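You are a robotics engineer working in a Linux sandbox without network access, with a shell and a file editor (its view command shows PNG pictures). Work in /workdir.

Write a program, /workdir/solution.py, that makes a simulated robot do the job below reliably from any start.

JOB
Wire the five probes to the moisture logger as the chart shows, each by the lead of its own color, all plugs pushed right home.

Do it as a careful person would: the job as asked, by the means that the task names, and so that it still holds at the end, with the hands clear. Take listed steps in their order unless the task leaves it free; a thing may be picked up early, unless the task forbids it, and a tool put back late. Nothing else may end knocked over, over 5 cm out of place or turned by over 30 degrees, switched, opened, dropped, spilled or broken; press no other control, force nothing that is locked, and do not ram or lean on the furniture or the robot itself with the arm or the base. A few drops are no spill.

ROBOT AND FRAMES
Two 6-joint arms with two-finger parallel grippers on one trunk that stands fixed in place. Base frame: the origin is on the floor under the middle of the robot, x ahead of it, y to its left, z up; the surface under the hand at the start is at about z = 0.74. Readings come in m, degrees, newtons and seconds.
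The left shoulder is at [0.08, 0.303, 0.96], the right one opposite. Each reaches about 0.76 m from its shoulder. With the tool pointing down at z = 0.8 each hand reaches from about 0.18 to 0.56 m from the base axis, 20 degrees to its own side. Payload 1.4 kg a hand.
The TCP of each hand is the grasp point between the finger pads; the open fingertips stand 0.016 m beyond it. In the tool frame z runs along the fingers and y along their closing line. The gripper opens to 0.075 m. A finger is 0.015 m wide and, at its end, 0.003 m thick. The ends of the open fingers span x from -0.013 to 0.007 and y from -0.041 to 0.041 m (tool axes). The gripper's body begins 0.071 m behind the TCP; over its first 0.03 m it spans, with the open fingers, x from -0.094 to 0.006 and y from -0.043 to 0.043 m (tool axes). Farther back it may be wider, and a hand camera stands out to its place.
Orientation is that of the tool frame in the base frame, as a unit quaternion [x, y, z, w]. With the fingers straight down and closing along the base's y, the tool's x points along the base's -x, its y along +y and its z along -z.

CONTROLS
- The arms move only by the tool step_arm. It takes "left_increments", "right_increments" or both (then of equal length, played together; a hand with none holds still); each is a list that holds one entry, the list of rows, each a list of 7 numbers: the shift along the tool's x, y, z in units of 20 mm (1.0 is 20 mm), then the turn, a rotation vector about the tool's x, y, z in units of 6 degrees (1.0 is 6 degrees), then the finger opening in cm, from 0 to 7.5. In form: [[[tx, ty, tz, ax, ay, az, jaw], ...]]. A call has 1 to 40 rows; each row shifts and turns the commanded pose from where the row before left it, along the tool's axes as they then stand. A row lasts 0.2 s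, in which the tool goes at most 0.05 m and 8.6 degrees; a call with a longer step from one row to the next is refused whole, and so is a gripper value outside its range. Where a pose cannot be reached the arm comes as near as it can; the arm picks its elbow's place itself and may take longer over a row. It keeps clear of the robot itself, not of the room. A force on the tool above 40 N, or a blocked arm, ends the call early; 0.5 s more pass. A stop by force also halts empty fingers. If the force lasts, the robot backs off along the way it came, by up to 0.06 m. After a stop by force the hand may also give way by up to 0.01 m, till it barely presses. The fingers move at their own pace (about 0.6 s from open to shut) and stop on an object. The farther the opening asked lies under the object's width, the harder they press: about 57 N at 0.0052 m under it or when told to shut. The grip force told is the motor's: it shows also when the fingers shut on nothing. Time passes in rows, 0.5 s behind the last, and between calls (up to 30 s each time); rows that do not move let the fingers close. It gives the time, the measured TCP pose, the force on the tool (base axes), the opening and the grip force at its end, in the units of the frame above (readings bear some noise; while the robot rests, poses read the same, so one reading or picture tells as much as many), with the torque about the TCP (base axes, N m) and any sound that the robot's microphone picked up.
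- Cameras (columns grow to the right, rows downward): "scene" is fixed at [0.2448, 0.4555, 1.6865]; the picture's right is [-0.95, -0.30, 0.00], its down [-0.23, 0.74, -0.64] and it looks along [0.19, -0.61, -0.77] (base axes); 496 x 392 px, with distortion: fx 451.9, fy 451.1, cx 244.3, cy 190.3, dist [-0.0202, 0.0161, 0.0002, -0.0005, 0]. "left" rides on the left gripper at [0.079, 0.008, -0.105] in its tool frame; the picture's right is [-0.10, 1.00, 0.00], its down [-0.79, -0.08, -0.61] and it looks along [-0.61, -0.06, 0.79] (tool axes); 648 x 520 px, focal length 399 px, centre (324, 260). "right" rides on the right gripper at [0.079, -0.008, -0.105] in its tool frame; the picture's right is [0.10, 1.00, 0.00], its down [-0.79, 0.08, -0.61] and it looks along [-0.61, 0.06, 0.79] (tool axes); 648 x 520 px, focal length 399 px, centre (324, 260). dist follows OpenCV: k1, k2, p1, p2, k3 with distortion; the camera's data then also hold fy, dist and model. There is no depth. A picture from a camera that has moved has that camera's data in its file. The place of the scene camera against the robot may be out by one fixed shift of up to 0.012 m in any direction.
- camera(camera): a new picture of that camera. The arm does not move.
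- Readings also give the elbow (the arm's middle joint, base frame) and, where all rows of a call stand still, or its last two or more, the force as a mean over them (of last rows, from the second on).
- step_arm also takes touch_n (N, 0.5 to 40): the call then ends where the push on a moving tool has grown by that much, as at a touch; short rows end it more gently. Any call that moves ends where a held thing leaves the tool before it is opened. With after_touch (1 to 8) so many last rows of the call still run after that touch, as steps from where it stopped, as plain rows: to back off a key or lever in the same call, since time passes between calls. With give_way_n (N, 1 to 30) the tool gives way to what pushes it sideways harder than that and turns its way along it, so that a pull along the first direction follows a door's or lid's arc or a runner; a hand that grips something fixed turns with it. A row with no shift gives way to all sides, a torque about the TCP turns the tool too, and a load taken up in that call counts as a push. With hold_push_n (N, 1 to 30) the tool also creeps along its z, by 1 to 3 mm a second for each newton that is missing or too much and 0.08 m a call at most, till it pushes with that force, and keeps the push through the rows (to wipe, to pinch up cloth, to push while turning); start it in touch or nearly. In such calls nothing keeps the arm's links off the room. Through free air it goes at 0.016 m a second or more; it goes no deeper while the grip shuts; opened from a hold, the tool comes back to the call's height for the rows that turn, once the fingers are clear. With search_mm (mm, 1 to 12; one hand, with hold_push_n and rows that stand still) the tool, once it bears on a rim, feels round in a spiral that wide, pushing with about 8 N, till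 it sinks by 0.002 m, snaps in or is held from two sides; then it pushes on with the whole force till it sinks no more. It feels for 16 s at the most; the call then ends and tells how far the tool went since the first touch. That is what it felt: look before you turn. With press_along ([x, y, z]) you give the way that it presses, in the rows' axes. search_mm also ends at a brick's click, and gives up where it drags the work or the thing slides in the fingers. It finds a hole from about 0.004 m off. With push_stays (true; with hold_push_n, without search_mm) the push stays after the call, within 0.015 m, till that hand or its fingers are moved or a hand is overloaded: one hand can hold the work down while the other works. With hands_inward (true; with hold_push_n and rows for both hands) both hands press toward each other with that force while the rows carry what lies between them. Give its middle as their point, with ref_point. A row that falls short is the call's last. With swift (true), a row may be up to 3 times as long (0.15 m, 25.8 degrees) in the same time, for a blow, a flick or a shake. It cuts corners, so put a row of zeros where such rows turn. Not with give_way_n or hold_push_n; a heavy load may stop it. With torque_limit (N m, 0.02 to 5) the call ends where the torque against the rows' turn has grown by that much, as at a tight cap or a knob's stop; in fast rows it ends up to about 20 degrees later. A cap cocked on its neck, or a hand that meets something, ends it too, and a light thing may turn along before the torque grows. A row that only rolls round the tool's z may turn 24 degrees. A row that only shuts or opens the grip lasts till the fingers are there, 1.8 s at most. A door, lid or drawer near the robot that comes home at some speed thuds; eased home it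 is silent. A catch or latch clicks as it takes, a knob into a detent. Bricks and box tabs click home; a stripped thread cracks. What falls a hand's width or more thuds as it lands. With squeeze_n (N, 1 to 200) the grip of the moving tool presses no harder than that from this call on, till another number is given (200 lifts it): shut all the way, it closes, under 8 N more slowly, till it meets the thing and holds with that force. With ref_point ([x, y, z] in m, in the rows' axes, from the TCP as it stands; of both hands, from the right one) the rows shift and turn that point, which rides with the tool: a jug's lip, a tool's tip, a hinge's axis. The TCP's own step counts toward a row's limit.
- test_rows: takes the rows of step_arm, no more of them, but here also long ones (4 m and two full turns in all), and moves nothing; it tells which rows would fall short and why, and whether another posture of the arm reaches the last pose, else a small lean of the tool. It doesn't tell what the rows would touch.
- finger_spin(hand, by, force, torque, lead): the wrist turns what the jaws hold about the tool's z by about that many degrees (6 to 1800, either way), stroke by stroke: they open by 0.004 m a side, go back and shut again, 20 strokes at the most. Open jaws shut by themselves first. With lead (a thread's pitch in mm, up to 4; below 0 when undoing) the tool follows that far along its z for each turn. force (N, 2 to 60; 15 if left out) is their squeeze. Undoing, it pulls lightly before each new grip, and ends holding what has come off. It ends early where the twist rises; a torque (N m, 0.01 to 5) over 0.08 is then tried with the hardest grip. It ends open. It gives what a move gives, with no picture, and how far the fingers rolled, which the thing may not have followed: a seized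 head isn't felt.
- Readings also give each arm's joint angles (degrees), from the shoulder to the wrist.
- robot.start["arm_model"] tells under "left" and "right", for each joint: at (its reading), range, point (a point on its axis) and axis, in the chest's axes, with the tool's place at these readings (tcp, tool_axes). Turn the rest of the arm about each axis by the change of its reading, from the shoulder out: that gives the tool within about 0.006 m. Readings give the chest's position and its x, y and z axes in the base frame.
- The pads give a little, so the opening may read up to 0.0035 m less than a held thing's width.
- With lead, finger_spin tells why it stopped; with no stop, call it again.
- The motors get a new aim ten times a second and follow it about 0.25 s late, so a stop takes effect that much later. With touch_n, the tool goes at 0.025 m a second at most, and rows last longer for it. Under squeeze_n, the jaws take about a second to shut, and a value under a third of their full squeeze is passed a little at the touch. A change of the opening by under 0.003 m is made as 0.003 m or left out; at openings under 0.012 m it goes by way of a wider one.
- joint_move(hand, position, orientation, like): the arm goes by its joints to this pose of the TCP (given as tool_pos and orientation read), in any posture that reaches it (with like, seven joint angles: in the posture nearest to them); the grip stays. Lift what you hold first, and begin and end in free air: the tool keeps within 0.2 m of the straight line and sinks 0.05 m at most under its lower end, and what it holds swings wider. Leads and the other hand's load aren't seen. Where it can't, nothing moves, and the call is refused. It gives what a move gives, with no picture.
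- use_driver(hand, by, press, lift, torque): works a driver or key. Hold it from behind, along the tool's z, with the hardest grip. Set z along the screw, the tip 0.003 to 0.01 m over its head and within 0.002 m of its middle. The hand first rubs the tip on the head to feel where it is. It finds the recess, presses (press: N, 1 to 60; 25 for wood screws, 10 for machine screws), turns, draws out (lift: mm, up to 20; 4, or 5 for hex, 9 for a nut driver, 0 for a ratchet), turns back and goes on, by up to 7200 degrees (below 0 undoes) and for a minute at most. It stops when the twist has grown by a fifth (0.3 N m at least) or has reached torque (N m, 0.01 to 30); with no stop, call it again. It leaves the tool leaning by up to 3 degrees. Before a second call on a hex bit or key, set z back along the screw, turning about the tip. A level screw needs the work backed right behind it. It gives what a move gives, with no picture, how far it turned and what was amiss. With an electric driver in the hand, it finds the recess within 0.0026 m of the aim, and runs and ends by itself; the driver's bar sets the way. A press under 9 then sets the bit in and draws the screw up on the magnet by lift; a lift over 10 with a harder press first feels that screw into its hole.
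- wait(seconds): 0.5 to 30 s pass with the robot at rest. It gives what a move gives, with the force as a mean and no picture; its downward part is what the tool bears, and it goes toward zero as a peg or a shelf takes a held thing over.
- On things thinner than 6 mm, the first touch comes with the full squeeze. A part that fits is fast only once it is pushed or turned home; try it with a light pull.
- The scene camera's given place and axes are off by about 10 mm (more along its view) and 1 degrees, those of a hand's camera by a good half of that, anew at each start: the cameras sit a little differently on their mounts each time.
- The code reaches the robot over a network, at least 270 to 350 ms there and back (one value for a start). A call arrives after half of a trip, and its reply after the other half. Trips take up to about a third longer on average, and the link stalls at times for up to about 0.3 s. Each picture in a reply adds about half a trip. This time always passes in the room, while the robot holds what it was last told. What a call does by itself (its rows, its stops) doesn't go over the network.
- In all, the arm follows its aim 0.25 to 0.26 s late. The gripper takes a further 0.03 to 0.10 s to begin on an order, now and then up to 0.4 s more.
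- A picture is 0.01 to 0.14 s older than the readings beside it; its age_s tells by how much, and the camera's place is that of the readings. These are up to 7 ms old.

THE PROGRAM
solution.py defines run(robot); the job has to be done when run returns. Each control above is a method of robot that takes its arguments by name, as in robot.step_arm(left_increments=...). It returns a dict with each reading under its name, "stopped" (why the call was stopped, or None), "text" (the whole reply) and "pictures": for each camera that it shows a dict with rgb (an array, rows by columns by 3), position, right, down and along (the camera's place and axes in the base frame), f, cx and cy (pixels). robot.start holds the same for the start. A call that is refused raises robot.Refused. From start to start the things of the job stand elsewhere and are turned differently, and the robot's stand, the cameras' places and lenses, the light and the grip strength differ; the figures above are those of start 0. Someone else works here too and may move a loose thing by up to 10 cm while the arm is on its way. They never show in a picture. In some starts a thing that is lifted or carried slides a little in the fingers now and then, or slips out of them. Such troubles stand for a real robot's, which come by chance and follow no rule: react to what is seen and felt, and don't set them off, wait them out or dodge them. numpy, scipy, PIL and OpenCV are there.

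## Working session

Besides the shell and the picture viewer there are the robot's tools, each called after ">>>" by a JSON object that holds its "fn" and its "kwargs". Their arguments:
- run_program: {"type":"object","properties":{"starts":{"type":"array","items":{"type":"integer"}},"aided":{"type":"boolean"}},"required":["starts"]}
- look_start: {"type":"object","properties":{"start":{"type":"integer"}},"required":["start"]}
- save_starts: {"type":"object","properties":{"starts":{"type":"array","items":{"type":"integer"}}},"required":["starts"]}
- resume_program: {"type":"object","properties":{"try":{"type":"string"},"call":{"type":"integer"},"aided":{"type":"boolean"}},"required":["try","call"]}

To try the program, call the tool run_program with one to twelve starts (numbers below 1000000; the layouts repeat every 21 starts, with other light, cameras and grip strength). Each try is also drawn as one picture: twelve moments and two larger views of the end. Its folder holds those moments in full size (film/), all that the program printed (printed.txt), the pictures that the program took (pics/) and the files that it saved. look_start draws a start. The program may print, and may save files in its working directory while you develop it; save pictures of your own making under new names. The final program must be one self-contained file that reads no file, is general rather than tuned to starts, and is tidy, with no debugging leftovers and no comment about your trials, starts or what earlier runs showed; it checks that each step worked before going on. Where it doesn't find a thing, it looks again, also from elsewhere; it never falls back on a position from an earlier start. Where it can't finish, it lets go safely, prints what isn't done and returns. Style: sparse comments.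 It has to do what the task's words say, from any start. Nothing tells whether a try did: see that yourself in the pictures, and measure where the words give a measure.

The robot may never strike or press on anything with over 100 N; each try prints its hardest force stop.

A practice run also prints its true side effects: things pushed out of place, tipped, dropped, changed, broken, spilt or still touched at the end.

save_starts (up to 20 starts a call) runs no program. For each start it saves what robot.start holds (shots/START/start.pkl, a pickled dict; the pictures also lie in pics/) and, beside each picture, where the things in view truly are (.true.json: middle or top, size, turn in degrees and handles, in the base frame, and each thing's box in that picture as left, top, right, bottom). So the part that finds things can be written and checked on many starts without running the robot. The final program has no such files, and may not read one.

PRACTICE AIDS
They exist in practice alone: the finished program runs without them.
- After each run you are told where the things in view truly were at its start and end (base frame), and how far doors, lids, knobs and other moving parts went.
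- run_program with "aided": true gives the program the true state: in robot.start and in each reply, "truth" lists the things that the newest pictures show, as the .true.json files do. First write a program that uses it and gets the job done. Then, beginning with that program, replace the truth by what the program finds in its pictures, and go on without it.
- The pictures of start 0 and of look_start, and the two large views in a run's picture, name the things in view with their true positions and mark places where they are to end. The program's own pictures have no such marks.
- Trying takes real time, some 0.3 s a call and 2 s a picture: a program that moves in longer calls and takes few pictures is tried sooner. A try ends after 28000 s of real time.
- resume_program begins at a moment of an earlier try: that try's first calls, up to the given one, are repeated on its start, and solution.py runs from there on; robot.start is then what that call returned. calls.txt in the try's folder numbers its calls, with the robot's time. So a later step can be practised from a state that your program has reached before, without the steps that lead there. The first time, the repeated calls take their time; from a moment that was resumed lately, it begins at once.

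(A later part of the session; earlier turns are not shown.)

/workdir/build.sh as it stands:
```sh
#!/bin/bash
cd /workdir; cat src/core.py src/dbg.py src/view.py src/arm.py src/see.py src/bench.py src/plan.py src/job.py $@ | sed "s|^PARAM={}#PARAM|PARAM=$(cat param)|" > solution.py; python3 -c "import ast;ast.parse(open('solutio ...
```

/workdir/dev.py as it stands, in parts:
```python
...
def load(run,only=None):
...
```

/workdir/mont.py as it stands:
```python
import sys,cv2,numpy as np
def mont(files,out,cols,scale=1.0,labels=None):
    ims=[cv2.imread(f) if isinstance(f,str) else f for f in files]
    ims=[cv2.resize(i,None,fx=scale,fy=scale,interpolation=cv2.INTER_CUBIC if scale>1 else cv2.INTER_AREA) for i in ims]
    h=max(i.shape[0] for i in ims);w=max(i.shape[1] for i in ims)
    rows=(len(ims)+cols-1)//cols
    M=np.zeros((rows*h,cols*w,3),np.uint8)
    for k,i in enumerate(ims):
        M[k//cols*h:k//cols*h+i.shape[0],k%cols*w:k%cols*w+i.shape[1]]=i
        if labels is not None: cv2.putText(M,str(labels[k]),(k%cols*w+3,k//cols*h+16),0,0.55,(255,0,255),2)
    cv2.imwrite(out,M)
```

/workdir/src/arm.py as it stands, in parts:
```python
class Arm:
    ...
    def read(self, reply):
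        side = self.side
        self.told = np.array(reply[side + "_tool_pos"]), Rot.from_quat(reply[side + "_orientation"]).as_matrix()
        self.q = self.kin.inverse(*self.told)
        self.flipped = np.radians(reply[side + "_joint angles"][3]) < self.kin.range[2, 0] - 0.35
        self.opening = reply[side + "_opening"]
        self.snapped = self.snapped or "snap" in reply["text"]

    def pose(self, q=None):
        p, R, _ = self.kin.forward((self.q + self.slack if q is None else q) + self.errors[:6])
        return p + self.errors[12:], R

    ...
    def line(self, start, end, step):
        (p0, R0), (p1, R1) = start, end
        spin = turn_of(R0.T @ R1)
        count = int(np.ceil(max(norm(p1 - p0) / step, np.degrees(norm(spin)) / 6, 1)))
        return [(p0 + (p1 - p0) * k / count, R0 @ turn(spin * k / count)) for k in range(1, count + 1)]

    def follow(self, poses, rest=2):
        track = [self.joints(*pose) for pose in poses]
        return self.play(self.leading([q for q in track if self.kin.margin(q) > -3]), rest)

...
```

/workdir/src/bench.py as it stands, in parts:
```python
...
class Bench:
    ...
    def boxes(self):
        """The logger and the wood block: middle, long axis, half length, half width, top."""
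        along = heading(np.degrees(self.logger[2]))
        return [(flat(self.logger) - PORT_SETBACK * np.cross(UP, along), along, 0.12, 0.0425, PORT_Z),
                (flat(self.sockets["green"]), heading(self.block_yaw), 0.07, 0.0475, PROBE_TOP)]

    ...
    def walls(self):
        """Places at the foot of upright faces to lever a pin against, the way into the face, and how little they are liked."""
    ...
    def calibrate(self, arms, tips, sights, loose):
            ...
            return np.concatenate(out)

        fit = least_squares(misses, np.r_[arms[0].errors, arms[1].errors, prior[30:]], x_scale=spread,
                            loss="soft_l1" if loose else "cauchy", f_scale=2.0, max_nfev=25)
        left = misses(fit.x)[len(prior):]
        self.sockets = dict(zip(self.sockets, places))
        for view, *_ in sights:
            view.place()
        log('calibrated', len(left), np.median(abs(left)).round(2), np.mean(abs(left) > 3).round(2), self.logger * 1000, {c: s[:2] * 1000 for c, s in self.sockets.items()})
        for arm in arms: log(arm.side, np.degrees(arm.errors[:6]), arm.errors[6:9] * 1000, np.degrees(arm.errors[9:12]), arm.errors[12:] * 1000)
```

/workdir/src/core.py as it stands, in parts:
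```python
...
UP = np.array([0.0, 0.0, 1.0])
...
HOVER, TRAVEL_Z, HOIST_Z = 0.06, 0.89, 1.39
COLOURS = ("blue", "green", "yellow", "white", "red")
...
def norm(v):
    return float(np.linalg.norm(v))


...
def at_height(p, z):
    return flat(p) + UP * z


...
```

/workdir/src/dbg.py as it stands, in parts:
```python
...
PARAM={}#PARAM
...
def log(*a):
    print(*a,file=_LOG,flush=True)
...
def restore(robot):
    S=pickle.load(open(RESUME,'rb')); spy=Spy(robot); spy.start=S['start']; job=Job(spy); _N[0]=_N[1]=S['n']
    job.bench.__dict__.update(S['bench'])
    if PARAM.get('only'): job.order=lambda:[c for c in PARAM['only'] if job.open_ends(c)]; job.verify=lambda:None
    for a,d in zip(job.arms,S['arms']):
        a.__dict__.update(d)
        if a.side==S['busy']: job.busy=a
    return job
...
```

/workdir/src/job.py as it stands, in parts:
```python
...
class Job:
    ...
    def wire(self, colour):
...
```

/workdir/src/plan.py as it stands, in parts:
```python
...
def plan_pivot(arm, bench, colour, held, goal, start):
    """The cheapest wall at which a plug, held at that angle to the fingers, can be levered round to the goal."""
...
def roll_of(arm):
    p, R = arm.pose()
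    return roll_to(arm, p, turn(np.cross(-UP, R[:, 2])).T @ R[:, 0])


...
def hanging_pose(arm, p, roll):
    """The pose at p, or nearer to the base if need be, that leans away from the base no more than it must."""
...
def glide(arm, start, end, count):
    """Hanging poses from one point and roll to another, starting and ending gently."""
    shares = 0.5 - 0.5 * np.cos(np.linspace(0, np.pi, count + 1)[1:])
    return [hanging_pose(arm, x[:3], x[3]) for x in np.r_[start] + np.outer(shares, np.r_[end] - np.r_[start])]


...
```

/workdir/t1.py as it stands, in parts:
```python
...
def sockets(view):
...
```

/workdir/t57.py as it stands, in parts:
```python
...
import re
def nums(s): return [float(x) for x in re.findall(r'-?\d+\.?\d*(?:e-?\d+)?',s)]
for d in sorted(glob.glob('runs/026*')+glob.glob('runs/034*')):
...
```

View /workdir/v/a.png

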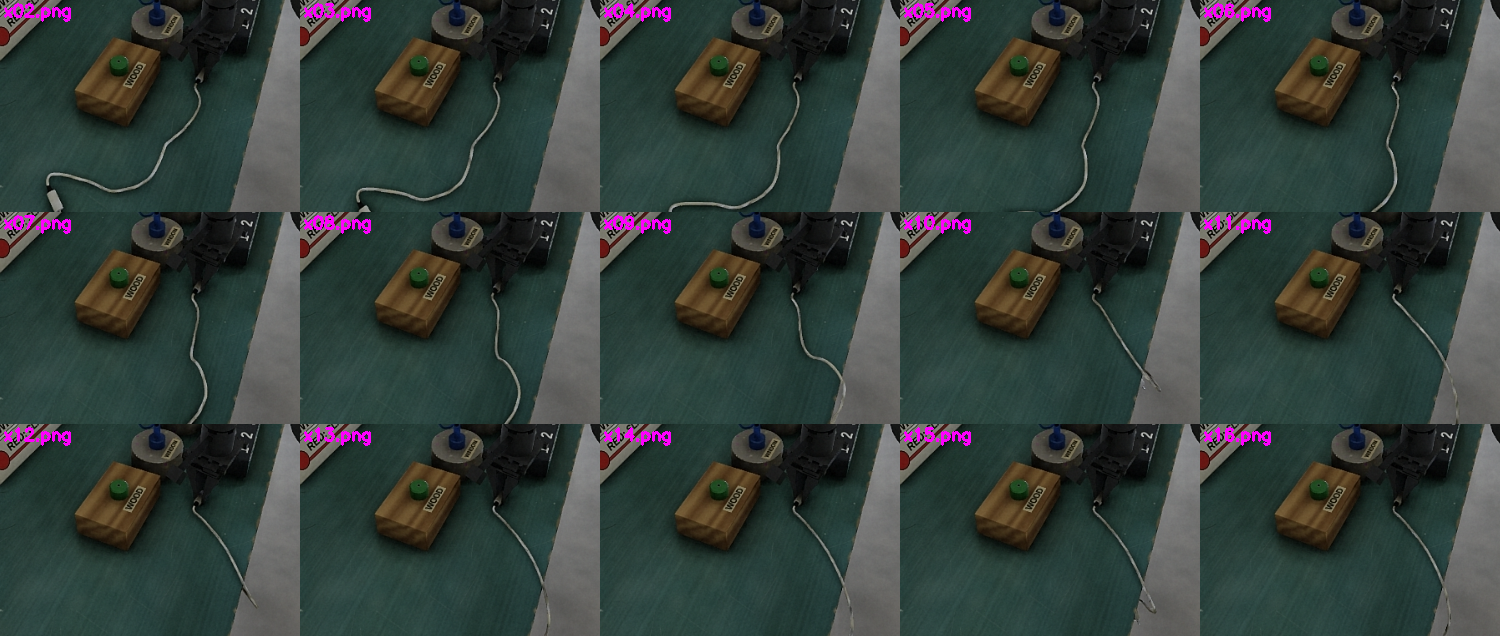

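```bash
cd /workdir && cat > src/e31.py <<'EOF'


def run(robot):
    job = restore(robot)
    def shot(tag):
        c = robot.camera(camera='scene')
        log('  shot', tag, [(t['centre'], t.get('tilt')) for t in c.get('truth', []) if 'white' in t['name']])
    def go(arm, poses, step, rest):
        arm.follow([pose for a, b in zip([arm.pose()] + poses, poses) for pose in arm.line(a, b, step)], rest)
    def hoist(arm, lay):
        for drop, step in PARAM['variants']:
            p, first = arm.pose()[0] + 0.08 * UP, lay.poses[0][0]
            top, over = (hanging_pose(arm, at_height(point, HOIST_Z), lay.roll)[0] for point in (p, first))
            for poses in (glide(arm, (p, roll_of(arm)), (at_height(p, HOIST_Z), lay.roll), 16),
                           glide(arm, (top, lay.roll), (over, lay.roll), int(8 + 45 * norm(over - top))),
                           glide(arm, (over, lay.roll), (first, lay.roll), 8)):
                go(arm, poses, 0.022, 4)
            poses = lay.poses
            if drop:
                go(arm, [hanging_pose(arm, at_height(first, drop), lay.roll)], 0.012, 4)
                poses = [(at_height(p, min(p[2], drop)), R) for p, R in poses]
            shot(f'--- {drop} {step}')
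            go(arm, poses, step, 0)
            for k in range(3):
                shot('rest'); robot.wait(seconds=0.5)
        raise SystemError
    job.hoist = hoist
    job.wire('white')
EOF
echo "{'resume':'/workdir/runs/044_start112/ck312.pkl','limit':500,'only':['white'],'variants':[(0,0.011),(1.12,0.022),(1.12,0.012),(0,0.022),(0,0.007),(1.12,0.022),(0,0.011),(1.12,0.012),(0,0.022)]}" > param; ./build.sh src/e31.py
```

```text
(no output)
```

>>> {"fn": "resume_program", "kwargs": {"try": "044_start112", "call": 312, "aided": true}}

```text
start 112: the program crashed; ended at 1139 s after 134 calls; force stops 0; side effects: ml white lead a is still touched; picture: runs/048_start112/film.png
truly, at the start (base frame, m): blue probe lead middle [0.314, -0.591, 0.742]; blue probe plug middle [0.335, -0.465, 0.746], turned -21.0 degrees; blue probe plug middle [0.38, -0.482, 0.746], turned -21.0 degrees; green probe lead middle [0.679, -0.357, 0.743]; green probe plug middle [0.65, -0.232, 0.746], turned 165.0 degrees; green probe plug middle [0.698, -0.23, 0.746], turned 174.0 degrees; yellow probe lead middle [0.312, -0.033, 0.742]; yellow probe plug middle [0.321, 0.095, 0.746], turned -15.0 degrees; yellow probe plug middle [0.367, 0.082, 0.746], turned -15.0 degrees; white probe lead middle [0.572, 0.126, 0.743]; white probe plug middle [0.488, 0.19, 0.746], turned 137.0 degrees; white probe plug middle [0.529, 0.164, 0.747], turned -156.0 degrees; red probe lead middle [0.595, -0.511, 0.743]; red probe plug middle [0.641, -0.392, 0.746], turned -6.0 degrees; red probe plug middle [0.682, -0.418, 0.746], turned 137.0 degrees; door slab core middle [0.506, -0.373, 0.775], turned -98.0 degrees
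truly, at the end (base frame, m): blue probe lead middle [0.486, -0.149, 0.824]; blue probe plug middle [0.507, -0.091, 0.822], turned -45.0 degrees; green probe lead middle [0.679, -0.357, 0.743]; green probe plug middle [0.65, -0.232, 0.746], turned 165.0 degrees; green probe plug middle [0.698, -0.23, 0.746], turned 174.0 degrees; yellow probe lead middle [0.505, -0.293, 0.829]; yellow probe plug middle [0.506, -0.374, 0.822], turned 58.0 degrees; yellow probe plug middle [0.385, -0.231, 0.797], turned 66.0 degrees; white probe lead middle [0.456, 0.143, 0.754]; white probe plug middle [0.398, -0.027, 0.749], turned 176.0 degrees; white probe plug middle [0.584, 0.214, 0.75], turned 135.0 degrees; red probe lead middle [0.595, -0.511, 0.743]; red probe plug middle [0.641, -0.392, 0.746], turned -6.0 degrees; red probe plug middle [0.682, -0.418, 0.746], turned 137.0 degrees; window slab core middle [0.507, -0.092, 0.775], turned -93.0 degrees; oak test block middle [0.524, 0.051, 0.775], turned -93.0 degrees
Traceback (most recent call last):
  File "solution.py", line 2260, in run
    job.wire('white')
    ~~~~~~~~^^^^^^^^^
  File "solution.py", line 2185, in wire
    moves = 0 if self.advance(colour, self.open_ends(colour)[0], 9 + 4 * moves) else moves + 1
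                 ~~~~~~~~~~~~^^^^^^^^^^^^^^^^^^^^^^^^^^^^^^^^^^^^^^^^^^^^^^^^^^
  File "solution.py", line 2159, in advance
    self.move_by_plug(colour, end, grasp)
    ~~~~~~~~~~~~~~~~~^^^^^^^^^^^^^^^^^^^^
  File "solution.py", line 1929, in move_by_plug
    self.put_down(grasp.arm, colour, end, gripped(grasp))
    ~~~~~~~~~~~~~^^^^^^^^^^^^^^^^^^^^^^^^^^^^^^^^^^^^^^^^
  File "solution.py", line 1919, in put_down
    done = self.hoist(arm, lay)
  File "solution.py", line 2258, in hoist
    raise SystemError
SystemError
```

```bash
cd /workdir; grep "shot\|heard" runs/048_start112/log.txt | cut -c1-250
```

```text
  shot --- 0 0.011 [([0.658, 0.19, 1.011], None), ([0.658, 0.174, 1.219], 122), ([0.66, 0.181, 0.816], 68)]
  shot rest [([0.449, 0.137, 0.754], None), ([0.397, -0.028, 0.752], 90), ([0.579, 0.2, 0.75], 70)]
  shot rest [([0.447, 0.138, 0.754], None), ([0.397, -0.028, 0.752], 90), ([0.576, 0.2, 0.75], 70)]
  shot rest [([0.447, 0.138, 0.754], None), ([0.397, -0.028, 0.752], 90), ([0.576, 0.2, 0.75], 70)]
  shot --- 1.12 0.022 [([0.634, 0.24, 0.932], None), ([0.66, 0.174, 1.124], 118), ([0.628, 0.259, 0.75], 72)]
  shot rest [([0.461, 0.148, 0.752], None), ([0.395, -0.026, 0.752], 90), ([0.593, 0.239, 0.747], 90)]
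  shot rest [([0.461, 0.148, 0.752], None), ([0.395, -0.026, 0.752], 90), ([0.593, 0.239, 0.747], 90)]
  shot rest [([0.461, 0.148, 0.752], None), ([0.395, -0.026, 0.752], 90), ([0.593, 0.239, 0.747], 90)]
  shot --- 1.12 0.012 [([0.645, 0.224, 0.926], None), ([0.661, 0.172, 1.127], 119), ([0.643, 0.244, 0.747], 90)]
  shot rest [([0.463, 0.145, 0.752], None), ([0.398, -0.027, 0.753], 90), ([0.597, 0.224, 0.747], 90)]
  shot rest [([0.463, 0.145, 0.752], None), ([0.398, -0.027, 0.753], 90), ([0.597, 0.224, 0.747], 90)]
  shot rest [([0.463, 0.145, 0.752], None), ([0.398, -0.027, 0.752], 90), ([0.597, 0.224, 0.747], 90)]
  shot --- 0 0.022 [([0.658, 0.203, 1.01], None), ([0.658, 0.173, 1.22], 123), ([0.658, 0.198, 0.814], 64)]
  shot rest [([0.458, 0.143, 0.753], None), ([0.398, -0.026, 0.75], 90), ([0.589, 0.211, 0.75], 70)]
  shot rest [([0.455, 0.143, 0.754], None), ([0.397, -0.026, 0.75], 90), ([0.585, 0.211, 0.75], 70)]
  shot rest [([0.455, 0.143, 0.754], None), ([0.397, -0.026, 0.75], 90), ([0.584, 0.211, 0.75], 70)]
  shot --- 0 0.007 [([0.665, 0.211, 1.014], None), ([0.66, 0.173, 1.224], 123), ([0.673, 0.218, 0.818], 67)]
  shot rest [([0.453, 0.144, 0.753], None), ([0.398, -0.028, 0.753], 91), ([0.58, 0.219, 0.75], 70)]
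  shot rest [([0.453, 0.144, 0.754], None), ([0.398, -0.028, 0.753], 90), ([0.58, 0.219, 0.75], 70)]
  shot rest [([0.453, 0.144, 0.754], None), ([0.398, -0.028, 0.752], 90), ([0.579, 0.219, 0.75], 70)]
  shot --- 1.12 0.022 [([0.631, 0.238, 0.925], None), ([0.66, 0.172, 1.122], 119), ([0.613, 0.276, 0.748], 94)]
  shot rest [([0.461, 0.15, 0.752], None), ([0.396, -0.027, 0.753], 90), ([0.592, 0.243, 0.747], 90)]
  shot rest [([0.461, 0.15, 0.752], None), ([0.396, -0.027, 0.752], 90), ([0.592, 0.243, 0.747], 90)]
  shot rest [([0.461, 0.15, 0.752], None), ([0.396, -0.027, 0.752], 90), ([0.592, 0.243, 0.747], 90)]
  shot --- 0 0.011 [([0.662, 0.202, 1.01], None), ([0.66, 0.172, 1.22], 123), ([0.665, 0.197, 0.814], 64)]
  shot rest [([0.455, 0.143, 0.753], None), ([0.397, -0.028, 0.751], 91), ([0.584, 0.215, 0.75], 70)]
  shot rest [([0.455, 0.143, 0.753], None), ([0.397, -0.028, 0.751], 91), ([0.583, 0.215, 0.75], 70)]
  shot rest [([0.454, 0.143, 0.754], None), ([0.396, -0.028, 0.75], 90), ([0.582, 0.215, 0.75], 70)]
  shot --- 1.12 0.012 [([0.633, 0.242, 0.931], None), ([0.661, 0.172, 1.123], 119), ([0.63, 0.257, 0.75], 70)]
  shot rest [([0.464, 0.151, 0.752], None), ([0.398, -0.028, 0.751], 91), ([0.593, 0.248, 0.747], 90)]
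  shot rest [([0.464, 0.15, 0.752], None), ([0.398, -0.028, 0.75], 91), ([0.593, 0.248, 0.747], 90)]
  shot rest [([0.464, 0.15, 0.752], None), ([0.397, -0.028, 0.75], 91), ([0.593, 0.248, 0.747], 90)]
  shot --- 0 0.022 [([0.667, 0.205, 1.009], None), ([0.661, 0.171, 1.219], 123), ([0.677, 0.205, 0.812], 64)]
  shot rest [([0.459, 0.143, 0.753], None), ([0.399, -0.027, 0.75], 90), ([0.59, 0.214, 0.75], 70)]
  shot rest [([0.456, 0.143, 0.754], None), ([0.399, -0.027, 0.749], 90), ([0.585, 0.214, 0.75], 70)]
  shot rest [([0.456, 0.143, 0.754], None), ([0.398, -0.027, 0.749], 90), ([0.584, 0.214, 0.75], 70)]
```

```bash
cd /workdir && cat > t59.py <<'EOF'
from dev import *
import re
def nums(s): return [float(x) for x in re.findall(r'-?\d+\.?\d*(?:e-?\d+)?',s)]
for d in sorted(glob.glob('runs/02[3-6]_*')+glob.glob('runs/034_*')+glob.glob('runs/044_*')+sum((glob.glob(f'runs/{a}*') for a in sys.argv[1:]),[])):
    L=open(d+'/log.txt').read().split('\n'); cal=[l for l in L if l.startswith('calibrated')]
    if not cal: continue
    n=nums(cal[-1]); lg=np.array(n[3:5]); S=dict(zip(COLOURS,np.reshape(n[6:16],(5,2)))); out=[]; cur=None; last=None; what=''
    for l in L:
        t=l.strip()
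        if t.startswith('plan '): what=t.split()[1][0]+t.split()[2][:2]
        if t.startswith('grasp'): side=t.split()[1][0].upper(); out.append('|')
        if t.startswith('SOCKET'): S[t.split()[3]]=np.array(nums(t)[1:3])
        if t.startswith('wall'):
            n=nums(t); p=np.array(n[:2]); k=min(S,key=lambda c:np.linalg.norm(S[c]-p)); dist=np.linalg.norm(S[k]-p)
            kind='BLOCK' if k=='green' and dist<90 else 'core' if abs(dist-50)<4 else 'log'
            cur=[f'{what}{side}:{kind}',last,0,n[-1]]
        if t.startswith('stage') and cur: cur[2]=nums(t)[0]
        if t.startswith('held'):
            last=nums(t)[1]
            if cur: out.append(f'{cur[0]} {cur[1]:.0f}>{last:.0f}({cur[2]+cur[3]:.0f})'); cur=None
    print(d[5:],re.sub(r'(\| )+','| ',' '.join(out)))
EOF
python3 t59.py
```

```text
023_start11 | |
023_start14 | |
023_start5 | |
023_start9 
024_start12 | |
024_start14 | |
024_start15 |
024_start5 | |
024_start6 |
025_start14 | |
025_start35 | |
025_start5 | |
026_start0 | ypoR:log 68>4(62) ypoR:log 50>15(62) | yprR:log 82>28(62) yprR:log 44>22(60) | bpoR:log 68>21(62) | bprR:log 82>25(62) bprR:log 38>22(54) bprR:log 38>-6(54) | wpoR:log 68>54(62) wpoR:log 45>38(61) wpoR:log 37>29(53) | wprR:log 78>28(62) | gpoR:core 86>38(62) gpoR:core 44>24(60) gpoR:core 33>39(49) gpoR:core 36>49(52) | gprR:log 86>6(68) | rpoR:log 82>22(62) rpoR:log 46>30(62) | rprR:log 70>27(62)
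026_start1 | bpoR:log 68>30(62) | bprR:log 82>12(62) bprR:log 51>5(62) bprR:log 42>31(58) bprR:log 42>34(58) | ypoR:log 87>54(62) ypoR:log 44>27(60) ypoR:log 34>30(50) | yprR:log 67>-6(62) yprR:log 36>22(52) | wpoR:log 76>38(62) | wprR:log 86>28(62) wprR:log 50>52(62) wprR:log 34>42(51) wprR:log 35>52(51) | rpoR:log 76>13(62) | rprR:log 71>28(62) | gpoR:log 67>-3(62) | gprL:log 67>13(62)
026_start10 | bpoR:log 67>6(62) bpoR:log 47>13(62) | bprR:log 74>17(62) bprR:log 50>9(62) bprR:log 46>-9(62) bprR:log 38>-7(54) | ypoR:log 75>53(62) ypoR:log 39>15(55) | yprR:log 68>25(62) | wpoR:log 74>-4(62) wpoR:log 34>50(51) | wprR:log 68>46(62) | gpoR:log 68>-10(62) | gprL:BLOCK 67>32(62) gprL:BLOCK 66>54(62) gprL:BLOCK 66>54(62) gprL:BLOCK 66>54(62) | gprR:log 84>36(86) gprR:log 46>19(74) gprR:log 44>24(72) | gprR:log 76>53(74) gprR:log 51>53(73) gprR:log 46>22(68) gprR:log 48>20(70) | rpoR:log 74>17(62) rpoR:log 48>16(62) | rprR:log 82>8(62) rprR:log 38>-4(54) rprR:log 32>2(48)
026_start12 | bpoR:log 69>32(62) | bprR:log 82>14(74) | bprR:log 88>54(74) bprR:log 40>54(62) | ypoR:log 74>26(62) | yprR:log 68>34(62) yprR:log 38>30(54) yprR:log 37>23(53) yprR:log 38>27(54) | yprR:log 88>48(62) | yprR:log 77>54(62) yprR:log 56>54(62) yprR:log 56>54(62) yprR:log 58>54(62) | yprR:log 86>29(62) yprR:log 46>40(62) yprR:log 42>14(58) yprR:log 42>37(58) | yprR:log 82>23(68) yprR:log 49>23(68) yprR:log 47>42(66) yprR:log 46>13(65) | yprR:log 82>52(68) yprR:log 46>14(65) yprR:log 46>13(65) yprR:log 42>20(61) | yprR:log 82>17(68) yprR:log 46>9(65) yprR:log 43>8(62) yprR:log 42>30(61) | yprR:log 82>44(68) yprR:log 46>26(65) yprR:log 44>14(63) yprR:log 42>15(61) | yprR:log 82>54(68) yprR:log 76>12(68) yprR:log 65>54(68) yprR:log 42>14(61)
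026_start15 | bpoL:log 67>25(62) | bprL:log 82>53(62) bprL:log 42>8(58) bprL:log 41>33(57) bprL:log 40>28(56) | ypoL:log 72>54(62) ypoL:log 67>54(62) ypoL:log 56>54(62) ypoL:log 42>0(58) | yprL:log 67>14(62) yprL:log 44>28(60) yprL:log 36>26(52) | gpoL:core 87>30(62) gpoL:core 42>34(58) gpoL:core 36>38(52) | gprL:log 68>50(62) gprL:log 34>13(50) | wpoL:log 68>36(62) wpoL:log 47>28(62) | wprL:log 84>52(68) | wprL:log 86>17(68) wprL:log 82>23(68) | wprL:log 86>47(68) | wprL:log 86>15(68) | wprL:log 86>53(68) | wprL:log 86>54(68) | wprL:log 86>48(68) | wprL:log 85>17(68) | wprL:log 85>38(68) | rpoL:log 67>54(62) rpoL:log 40>36(56) rpoL:log 42>32(58) rpoL:log 39>4(55) | rprL:log 86>-10(62) rprL:log 55>12(62) | wprL:log 86>45(68) |
026_start3 | bpoR:log 67>46(62) | bprR:log 74>27(62) bprR:log 46>6(62) bprR:log 42>9(58) bprR:log 40>13(56) | ypoR:log 84>-7(62) | ypoR:log 67>42(62) | yprR:log 67>22(62) yprR:log 36>40(52) | gpoR:core 86>54(62) gpoR:core 32>39(48) | gprL:log 67>9(62) gprL:log 52>48(62) gprL:log 35>13(51) gprL:log 34>38(50) | rpoR:log 67>42(62) | rprR:log 86>54(62) rprR:log 34>32(51) | wpoR:log 86>37(62) wpoR:log 32>50(48) | wprR:log 83>41(62)
034_start44 | bpoR:log 70>22(11) | bprR:log 74>28(18) | ypoR:log 70>25(12) | yprR:log 67>22(16) | gpoR:log 80>22(18) | gprR:log 86>29(13) | rpoR:log 79>18(16) | rprR:log 72>30(9) rprR:log 30>15(7) | wpoR:log 74>20(11) | wprR:log 71>17(17)
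034_start47 | bpoR:log 70>24(16) | ypoR:log 68>19(18) | ypoR:log 64>24(12) | yprR:log 67>27(16) | rpoR:log 67>19(14) | rprR:log 69>28(12) | gpoR:log 71>19(14) | gprL:log 68>22(19) | wpoR:log 86>21(20) | wprR:log 84>24(15) |
034_start54 | bpoR:log 68>27(12) | bprR:log 74>31(16) | ypoR:log 82>23(16) | yprR:log 74>21(18) | wpoR:log 69>17(17) | wprR:log 82>27(8) | rpoR:log 68>26(12) | rprR:log 70>23(15) | gpoR:log 68>17(15) | gprL:log 67>25(20)
044_start111 | bpoR:log 68>20(15) | bprR:log 82>26(23) | ypoR:log 70>26(13) | yprR:log 72>25(18) | wpoR:log 87>20(28) | wprR:log 69>22(12) | gpoR:log 68>18(14) | gprL:BLOCK 75>62(15) gprL:BLOCK 62>60(33) gprL:log 60>18(28) | gprL:BLOCK 83>83(12) gprL:BLOCK 83>82(26) gprL:BLOCK 82>80(40) gprL:BLOCK 80>80(41) | gprL:BLOCK 84>84(15) gprL:BLOCK 84>83(36) gprL:BLOCK 83>81(41) gprL:BLOCK 81>82(34) | rpoR:log 85>23(21) | rprR:log 86>24(22) | |
044_start112 | ypoR:log 70>20(16) | yprR:log 85>36(17) yprR:log 36>24(12) | bpoR:log 68>24(11) | bprR:log 82>32(19) bprR:log 32>28(11) | rpoR:log 67>18(14) | rprR:log 85>44(20) rprR:log 44>31(19) rprR:core 31>30(9) | gpoR:log 64>22(8) | gprL:log 67>1(11) | gprL:log 70>42(20) gprL:log 42>40(24) gprL:log 40>42(30) | gprL:log 42>84(48) gprR:log 84>46(18) gprR:log 46>33(15) | |
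044_start113 | bpoR:log 70>21(12) | bprR:log 82>27(18) | ypoR:log 70>27(10) | yprR:log 82>22(15) | gpoR:log 76>24(14) | gprL:log 67>24(15) | wpoR:log 84>33(19) wpoR:log 33>20(9) | wprR:log 70>22(11) | rpoR:log 76>28(8) | rprR:log 76>19(12)
```

```bash
cd /workdir && awk '/CHECKPOINT 704/,/CHECKPOINT 915/' runs/044_start112/log.txt | cut -c1-200 | grep -v "^#.*lag\|steer" | head -150; grep "stopped" runs/044_start112/log.txt | cut -c1-300
```

```text
CHECKPOINT 704
#708 pic left p [365.5 184.3 899.4]
located green [370.8 126.1 746.5][-24.2  97. ] 1 views TRUE 
    option left [370.8 126.1 746.5] seat 0.5 22 grasp 0.0 usual 10.3 extra -0.1
plan green probe -0.1
grasp left 0.0065 [370.8 126.1 746.5] cost 0.0 [-0.  0. 15.] 0.031
#711 pic left p [374.9 108.3 812.8]
  seen 711 (array([-0.5,  2.6,  0. ]), array([-21.4,  97.7]))
#713 pic left p [370.7 120.1 777. ]
  seen 713 (array([-0.3, -0.2,  0. ]), array([-24.1,  97.1]))
  off [-1.8 -1.9  2.1]
  off3 [-0.8 -4.   2.7]
  holds True 0.0117
#722 pic left p [375.4 108.9 812.8]
  held 722 green alpha 67.0 [ 1.8 -0.3] score 8.9 
wall [ 329.6 -167.2  749. ] [99.9  4.3] [-3.] goal 22 deeper 0
  stage [10.  -1.9 -2. ]
  stage [ 8.1  2.6 -2.3]
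  stage [10.6 -1.5 -2.9]
#732 pic left p [ 289.4 -175.1  860.2]
  held 732 green alpha 1.0 [ 6.  -0.9] score 8.8 
FAILED green probe
put down 19.9 (array([391.6,  75.7, 740. ]), array([-4.3, 99.9]))
#741 pic right p [ 345.9 -234.   955.1]
  lid 741 0.51 [-0.3  0.5] share 0.97
CHECKPOINT 740
#745 pic left p [372.2  62.1 900.5]
  lid 745 0.54 [0.8 2.9] share 0.35
located green [385.8  39.  746.5][ 31.7 -94.8] 1 views TRUE 
    option left [385.8  39.  746.5] seat 0.5 22 grasp 3.9 usual 10.3 extra 2.6
plan green probe 2.6
grasp left 0.0065 [385.8  39.  746.5] cost 3.9 [24.  0. 15.] 0.038386011486772814
#748 pic left p [388.3  61.4 813.6]
  seen 748 (array([-0.3,  3.6,  0. ]), array([ 36.9, -92.9]))
#750 pic left p [385.6  54.  778.4]
  seen 750 (array([-2.4, -2.2,  0. ]), array([ 40.1, -91.6]))
! replan 3.8
  off [-0.9 -4.   2.6]
  off3 [-0.6  2.1  3.1]
  holds True 0.0117
#758 pic left p [388.   55.3 812.8]
  held 758 green alpha 69.9 [ 0.9 -0.3] score 8.1 
wall [ 329.6 -167.2  749. ] [99.9  4.3] [-0.1] goal 22 deeper 0
  stage [10.   4.   0.9]
  stage [14.   6.  -0.3]
  stage [20.  -1.8 -1. ]
#770 pic left p [ 288.7 -168.6  852.1]
  held 770 green alpha 42.5 [-1.5  0.2] score 10.9 
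wall [ 329.6 -167.2  749. ] [99.9  4.3] [-4] goal 22 deeper 8.5
  stage [10.   3.8 -2.5]
  stage [13.8  1.7 -2. ]
  stage [15.4  0.9 -1.8]
#780 pic left p [ 295.2 -167.9  852. ]
  held 780 green alpha 39.5 [-2.1  0.2] score 10.7 
wall [ 329.6 -167.2  749. ] [99.9  4.3] [-4] goal 22 deeper 14.1
  stage [10.   4.  -2.5]
  stage [14.   2.1 -2.2]
  stage [16.   0.9 -2. ]
#790 pic left p [ 304.4 -164.1  827.8]
  held 790 green alpha 42.5 [-3.8  0.1] score 9.9 
wall [ 329.6 -167.2  749. ] [99.9  4.3] [-4] goal 22 deeper 19.8
  stage [10.   4.6 -1.5]
  stage [14.6  4.7 -1.5]
  stage [19.3  4.7 -1.5]
  stage [23.9  4.6 -1.5]
  stage [28.5  4.5 -1.5]
FAILED green probe
put down inf None
#808 pic right p [ 343.8 -232.9  955. ]
  lid 808 0.09 [-3.4  6.2] share 0.97
  lid wide 0.5 [-1.7  8.3] -6
  LOGGER MOVED [  387.1  -224.  -1632. ]
CHECKPOINT 807
#810 pic right p [ 277.1 -191.3  909.1]
  lid 810 0.38 [2.2 1.8] share 0.84
  lid wide 0.38 [2.2 1.8] 0
#812 pic right p [365.5  10.  910. ]
located green [341.4 -81.9 746.5][ 99.3 -11.9] 2 views TRUE 
    option left [341.4 -81.9 746.5] seat 0.5 22 grasp 11.3 usual 11.4 extra 8.0
    option right [341.4 -81.9 746.5] seat 14.6 34 grasp 3.0 usual 11.4 extra 7.1
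plan green probe 7.1
grasp right 0.0065 [341.4 -81.9 746.5] cost 3.0 [24.  0. 15.] 0.038386011486772814
#815 pic right p [325.1 -72.5 813.1]
  seen 815 (array([-4. , -1.8,  0. ]), array([99.9, -4.8]))
#817 pic right p [329.1 -81.  778.1]
  seen 817 (array([-1.2, -0.1,  0. ]), array([99.9, -4.5]))
  off [-1.6  0.9  0.6]
  off3 [-0.9 -0.9  0.9]
  holds True 0.0117
#825 pic right p [321.3 -75.6 813.8]
  held 825 green alpha 84.3 [1.5 0.5] score 7.8 
wall [ 390.5 -103.9  749. ] [ -6.1 -99.8] [16.3] goal 34 deeper 0
  stage [10.   2.  16.4]
  stage [12.   4.2 10.9]
  stage [16.1  1.7 11.3]
  stage [17.9 -0.5 11.1]
#836 pic right p [397.5 -61.1 855.4]
  held 836 green alpha 46.5 [-0.   0.5] score 10.3 
wall [ 390.5 -103.9  749. ] [ -6.1 -99.8] [8] goal 34 deeper 4.9
  stage [10.   0.4 10. ]
  stage [10.4 -2.1  9.9]
#845 pic right p [391.5 -69.3 851.5]
  held 845 green alpha 33.0 [-1.5  0.2] score 9.9 
#847 pic right p [509.   56.7 875.3]
  held 847 green alpha 34.0 [-1.5  0.2] score 9.5 
  hole 847 [ 3.4 -2.8  0. ] seat 5.8 roll -20.0 
#851 pic right p [516.   59.4 847.8]
  offset 851 [10.6  1.5] score 0.78 shift [-2.6  0.4] tip [2.1 3.6 3.6] 
#858 pic right p [513.7  58.9 848.3]
  offset 858 [7.4 2.1] score 0.8 shift [-1.7  0.7] tip [-0.7  3.1  4. ] 
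#865 pic right p [511.1  58.9 848.6]
  offset 865 [5.1 1.2] score 0.78 shift [-2.5  2.3] tip [-3.6  3.   4.3] 
#872 pic right p [510.4  59.1 848.6]
  offset 872 [3.9 2.2] score 0.78 shift [-1.9  2.1] tip [-4.4  3.3  4.2] 
#879 pic right p [509.9  57.6 849. ]
  offset 879 [3.1 2. ] score 0.8 shift [-1.3  1.3] tip [-5.   1.7  4.6] 
#884 pic right p [507.6  55.4 847.6]
  offset 884 [-2.  -0.1] score 0.81 shift [-1.9  1.5] tip [-7.6 -0.9  3.2] 
  pressed -8.0
#887 pic right p [504.9  54.9 839.6]
  offset 887 [-7.6  0.2] score 0.4 shift [-9.4 -1.2] tip [-10.9  -1.3  -4.8] 
  push 16 0 0 False
  push 21 0 0 False
  push 21 -3 0 False
  push 25 -3 0 False
  push 25 -6 0 True
  pushed True depth 12.8
SEATED green probe
#900 pic right p [ 453.3 -331.4  971.1]
#902 pic right p [ 452.1 -294.7  970.8]
  lid 900 0.39 [3.  1.8] share 0.61
  lid wide 0.39 [3.  1.8] 0
#904 pic right p [ 352.6 -278.8  953.2]
#906 pic right p [ 345.  -248.9  954. ]
  lid 904 0.47 [1.8 1.7] share 0.87
  lid 906 0.48 [1.8 1. ] share 0.99
#908 pic right p [ 377.6 -106.2  954.8]
#910 pic right p [358.1 -84.1 951. ]
  lid 908 0.34 [2.8 2.3] share 0.26
  lid wide 0.34 [2.8 2.3] 0
  lid 910 0.48 [4.3 3.1] share 0.7
#914 pic left p [457.6 126.3 959.2]
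#916 pic left p [469.8 151.1 960.7]
CHECKPOINT 915
#799 left t 1983.7 p [ 323.1 -163.6  775. ] lag [ 0.2 -1.  -1.1  0.2  1.   0.5] F [-0.2  0.7 -0.3] open 0.0 0.1 elbow 38.7 38.7 ['stopped in row 1 (left hand): the held thing left the tool; the commanded pose is now the measured one']
#889 right t 2157.7 p [506.6  56.3 842.4] lag [-0.1  9.7  6.  10.7 -4.   0.9] F [2.9 2.1 3.5] open 11.7 52.3 elbow 49.6 49.6 ['stopped in row 3 (right hand): the arm was blocked; the commanded pose is now the measured one']
#892 right t 2162.7 p [506.1  53.6 839.6] lag [ 0.1 10.5  7.2 13.1 -3.8  0.8] F [0.6 1.9 4.6] open 11.7 51.7 elbow 58.0 58.1 ['stopped in row 3 (right hand): the arm was blocked; the commanded pose is now the measured one']
#894 right t 2166.5 p [504.3  52.9 833.4] lag [ 0.4  7.9  7.2 13.  -2.8 -0.4] F [1.6 0.3 2.4] open 11.7 52.4 elbow 65.7 65.6 ['heard: snap', 'stopped in row 7 (right hand): the arm was blocked; the commanded pose is now the measured one']
```

```bash
cd /workdir && cat > t60.py <<'EOF'
from dev import *
import dev
dev.log=lambda *a:None
def ck(run,n):
    job,V=load(run,set()); S=pickle.load(open(f'runs/{run}/ck{n}.pkl','rb')); job.bench.__dict__.update(S['bench']); return job
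if __name__=='__main__':
  for run,n,colour,side,held,goal,start in (('044_start112',704,'green',0,67,22,[.37,.12,.8]),('044_start111',492,'green',0,75,22,[.45,.1,.8]),('044_start113',350,'green',0,67,22,[.41,.15,.8]),('044_start112',581,'red',1,85,22,[.38,0,.8]),('044_start112',581,'red',1,44,22,[.38,-.05,.8])):
    job=ck(run,n); b=job.bench; arm=job.arms[side]; W=list(b.walls()); print('==',run,colour,arm.side,b.logger.round(3)*1000)
    groups=collections.defaultdict(list)
    for w in W:
        mid,along=b.boxes()[0][:2]; o=w[0]-mid; a,c=o@along,o@np.cross(UP,along)
        if abs(abs(a)-0.12)<1e-4 and abs(c)<0.05: k='end%+d'%np.sign(a)
        elif abs(abs(c)-0.0425)<1e-4 and abs(a)<0.12: k='long%+d'%np.sign(c)
        else: k=min(b.sockets,key=lambda c:norm(b.sockets[c]-w[0]))
        groups[k].append(w)
    for k,ws in groups.items():
        b.walls=lambda:ws
        cost,w=plan_pivot(arm,b,colour,held,goal,np.array(start))
        if w is not None: print(k,round(cost,1),w[0]*1000,w[1][:2]*100,w[2])
EOF
python3 t60.py
```

```text
== 044_start112 green left [  379.  -225. -1527.]
long-1 8.4 [ 329.6 -167.2  749. ] [99.9  4.3] [-2]
green 14.3 [497.2 131.1 749. ] [  -2.6 -100. ] [7]Traceback (most recent call last):
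  File "/workdir/t60.py", line 18, in <module>
    cost,w=plan_pivot(arm,b,colour,held,goal,np.array(start))
           ~~~~~~~~~~^^^^^^^^^^^^^^^^^^^^^^^^^^^^^^^^^^^^^^^^
  File "/workdir/src/plan.py", line 96, in plan_pivot
    costs += flatter / 7 + 150 * (height - 0.009) + 15 * lengths(flat(feet - start)) + bench.tug(colour, feet)
numpy._core._exceptions._UFuncOutputCastingError: Cannot cast ufunc 'add' output from dtype('float64') to dtype('int64') with casting rule 'same_kind'
```

```bash
cd /workdir && sed -i 's/b.walls=lambda:ws/b.walls=lambda:[(a,c,float(d)) for a,c,d in ws]/' t60.py && python3 t60.py
```

```text
== 044_start112 green left [  379.  -225. -1527.]
long-1 8.4 [ 329.6 -167.2  749. ] [99.9  4.3] [-2]
green 14.3 [497.2 131.1 749. ] [  -2.6 -100. ] [7]
== 044_start111 green left [  425.  -222. -1557.]
long-1 13.9 [ 377.2 -133.   749. ] [96.2 27.2] [-3]
green 9.5 [497.5  28.8 749. ] [70.7 70.7] [15]
== 044_start113 green left [  386.  -211. -1651.]
end-1 9.5 [391.4 -91.4 749. ] [-33.6 -94.2] [-2]
long-1 9.8 [ 346.7 -117.9  749. ] [98.4 18. ] [7]
green 18.6 [508.3 170.6 749. ] [  -2.6 -100. ] [7]
== 044_start112 red right [  379.  -225. -1527.]
end-1 2.9 [ 369.5 -105.5  749. ] [  4.3 -99.9] [16]
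end+1 6.5 [ 379.9 -345.2  749. ] [-4.3 99.9] [16]
long+1 7.4 [ 414.5 -163.5  749. ] [-99.9  -4.3] [25]
blue 5.5 [465.5 -48.  749. ] [ 70.7 -70.7] [25]
yellow 10.2 [ 478.3 -410.6  749. ] [50.  86.6] [25]
red 6.0 [ 474.9 -187.8  749. ] [ 50.  -86.6] [25]
== 044_start112 red right [  379.  -225. -1527.]
end-1 0.8 [ 369.5 -105.5  749. ] [  4.3 -99.9] [-4]
end+1 4.4 [ 379.9 -345.2  749. ] [-4.3 99.9] [-4]
long+1 5.9 [ 414.5 -163.5  749. ] [-99.9  -4.3] [-4]
blue 3.3 [465.5 -48.  749. ] [ 70.7 -70.7] [-4]
yellow 7.6 [ 478.3 -410.6  749. ] [50.  86.6] [-4]
red 5.3 [ 474.9 -187.8  749. ] [ 50.  -86.6] [-4]
```

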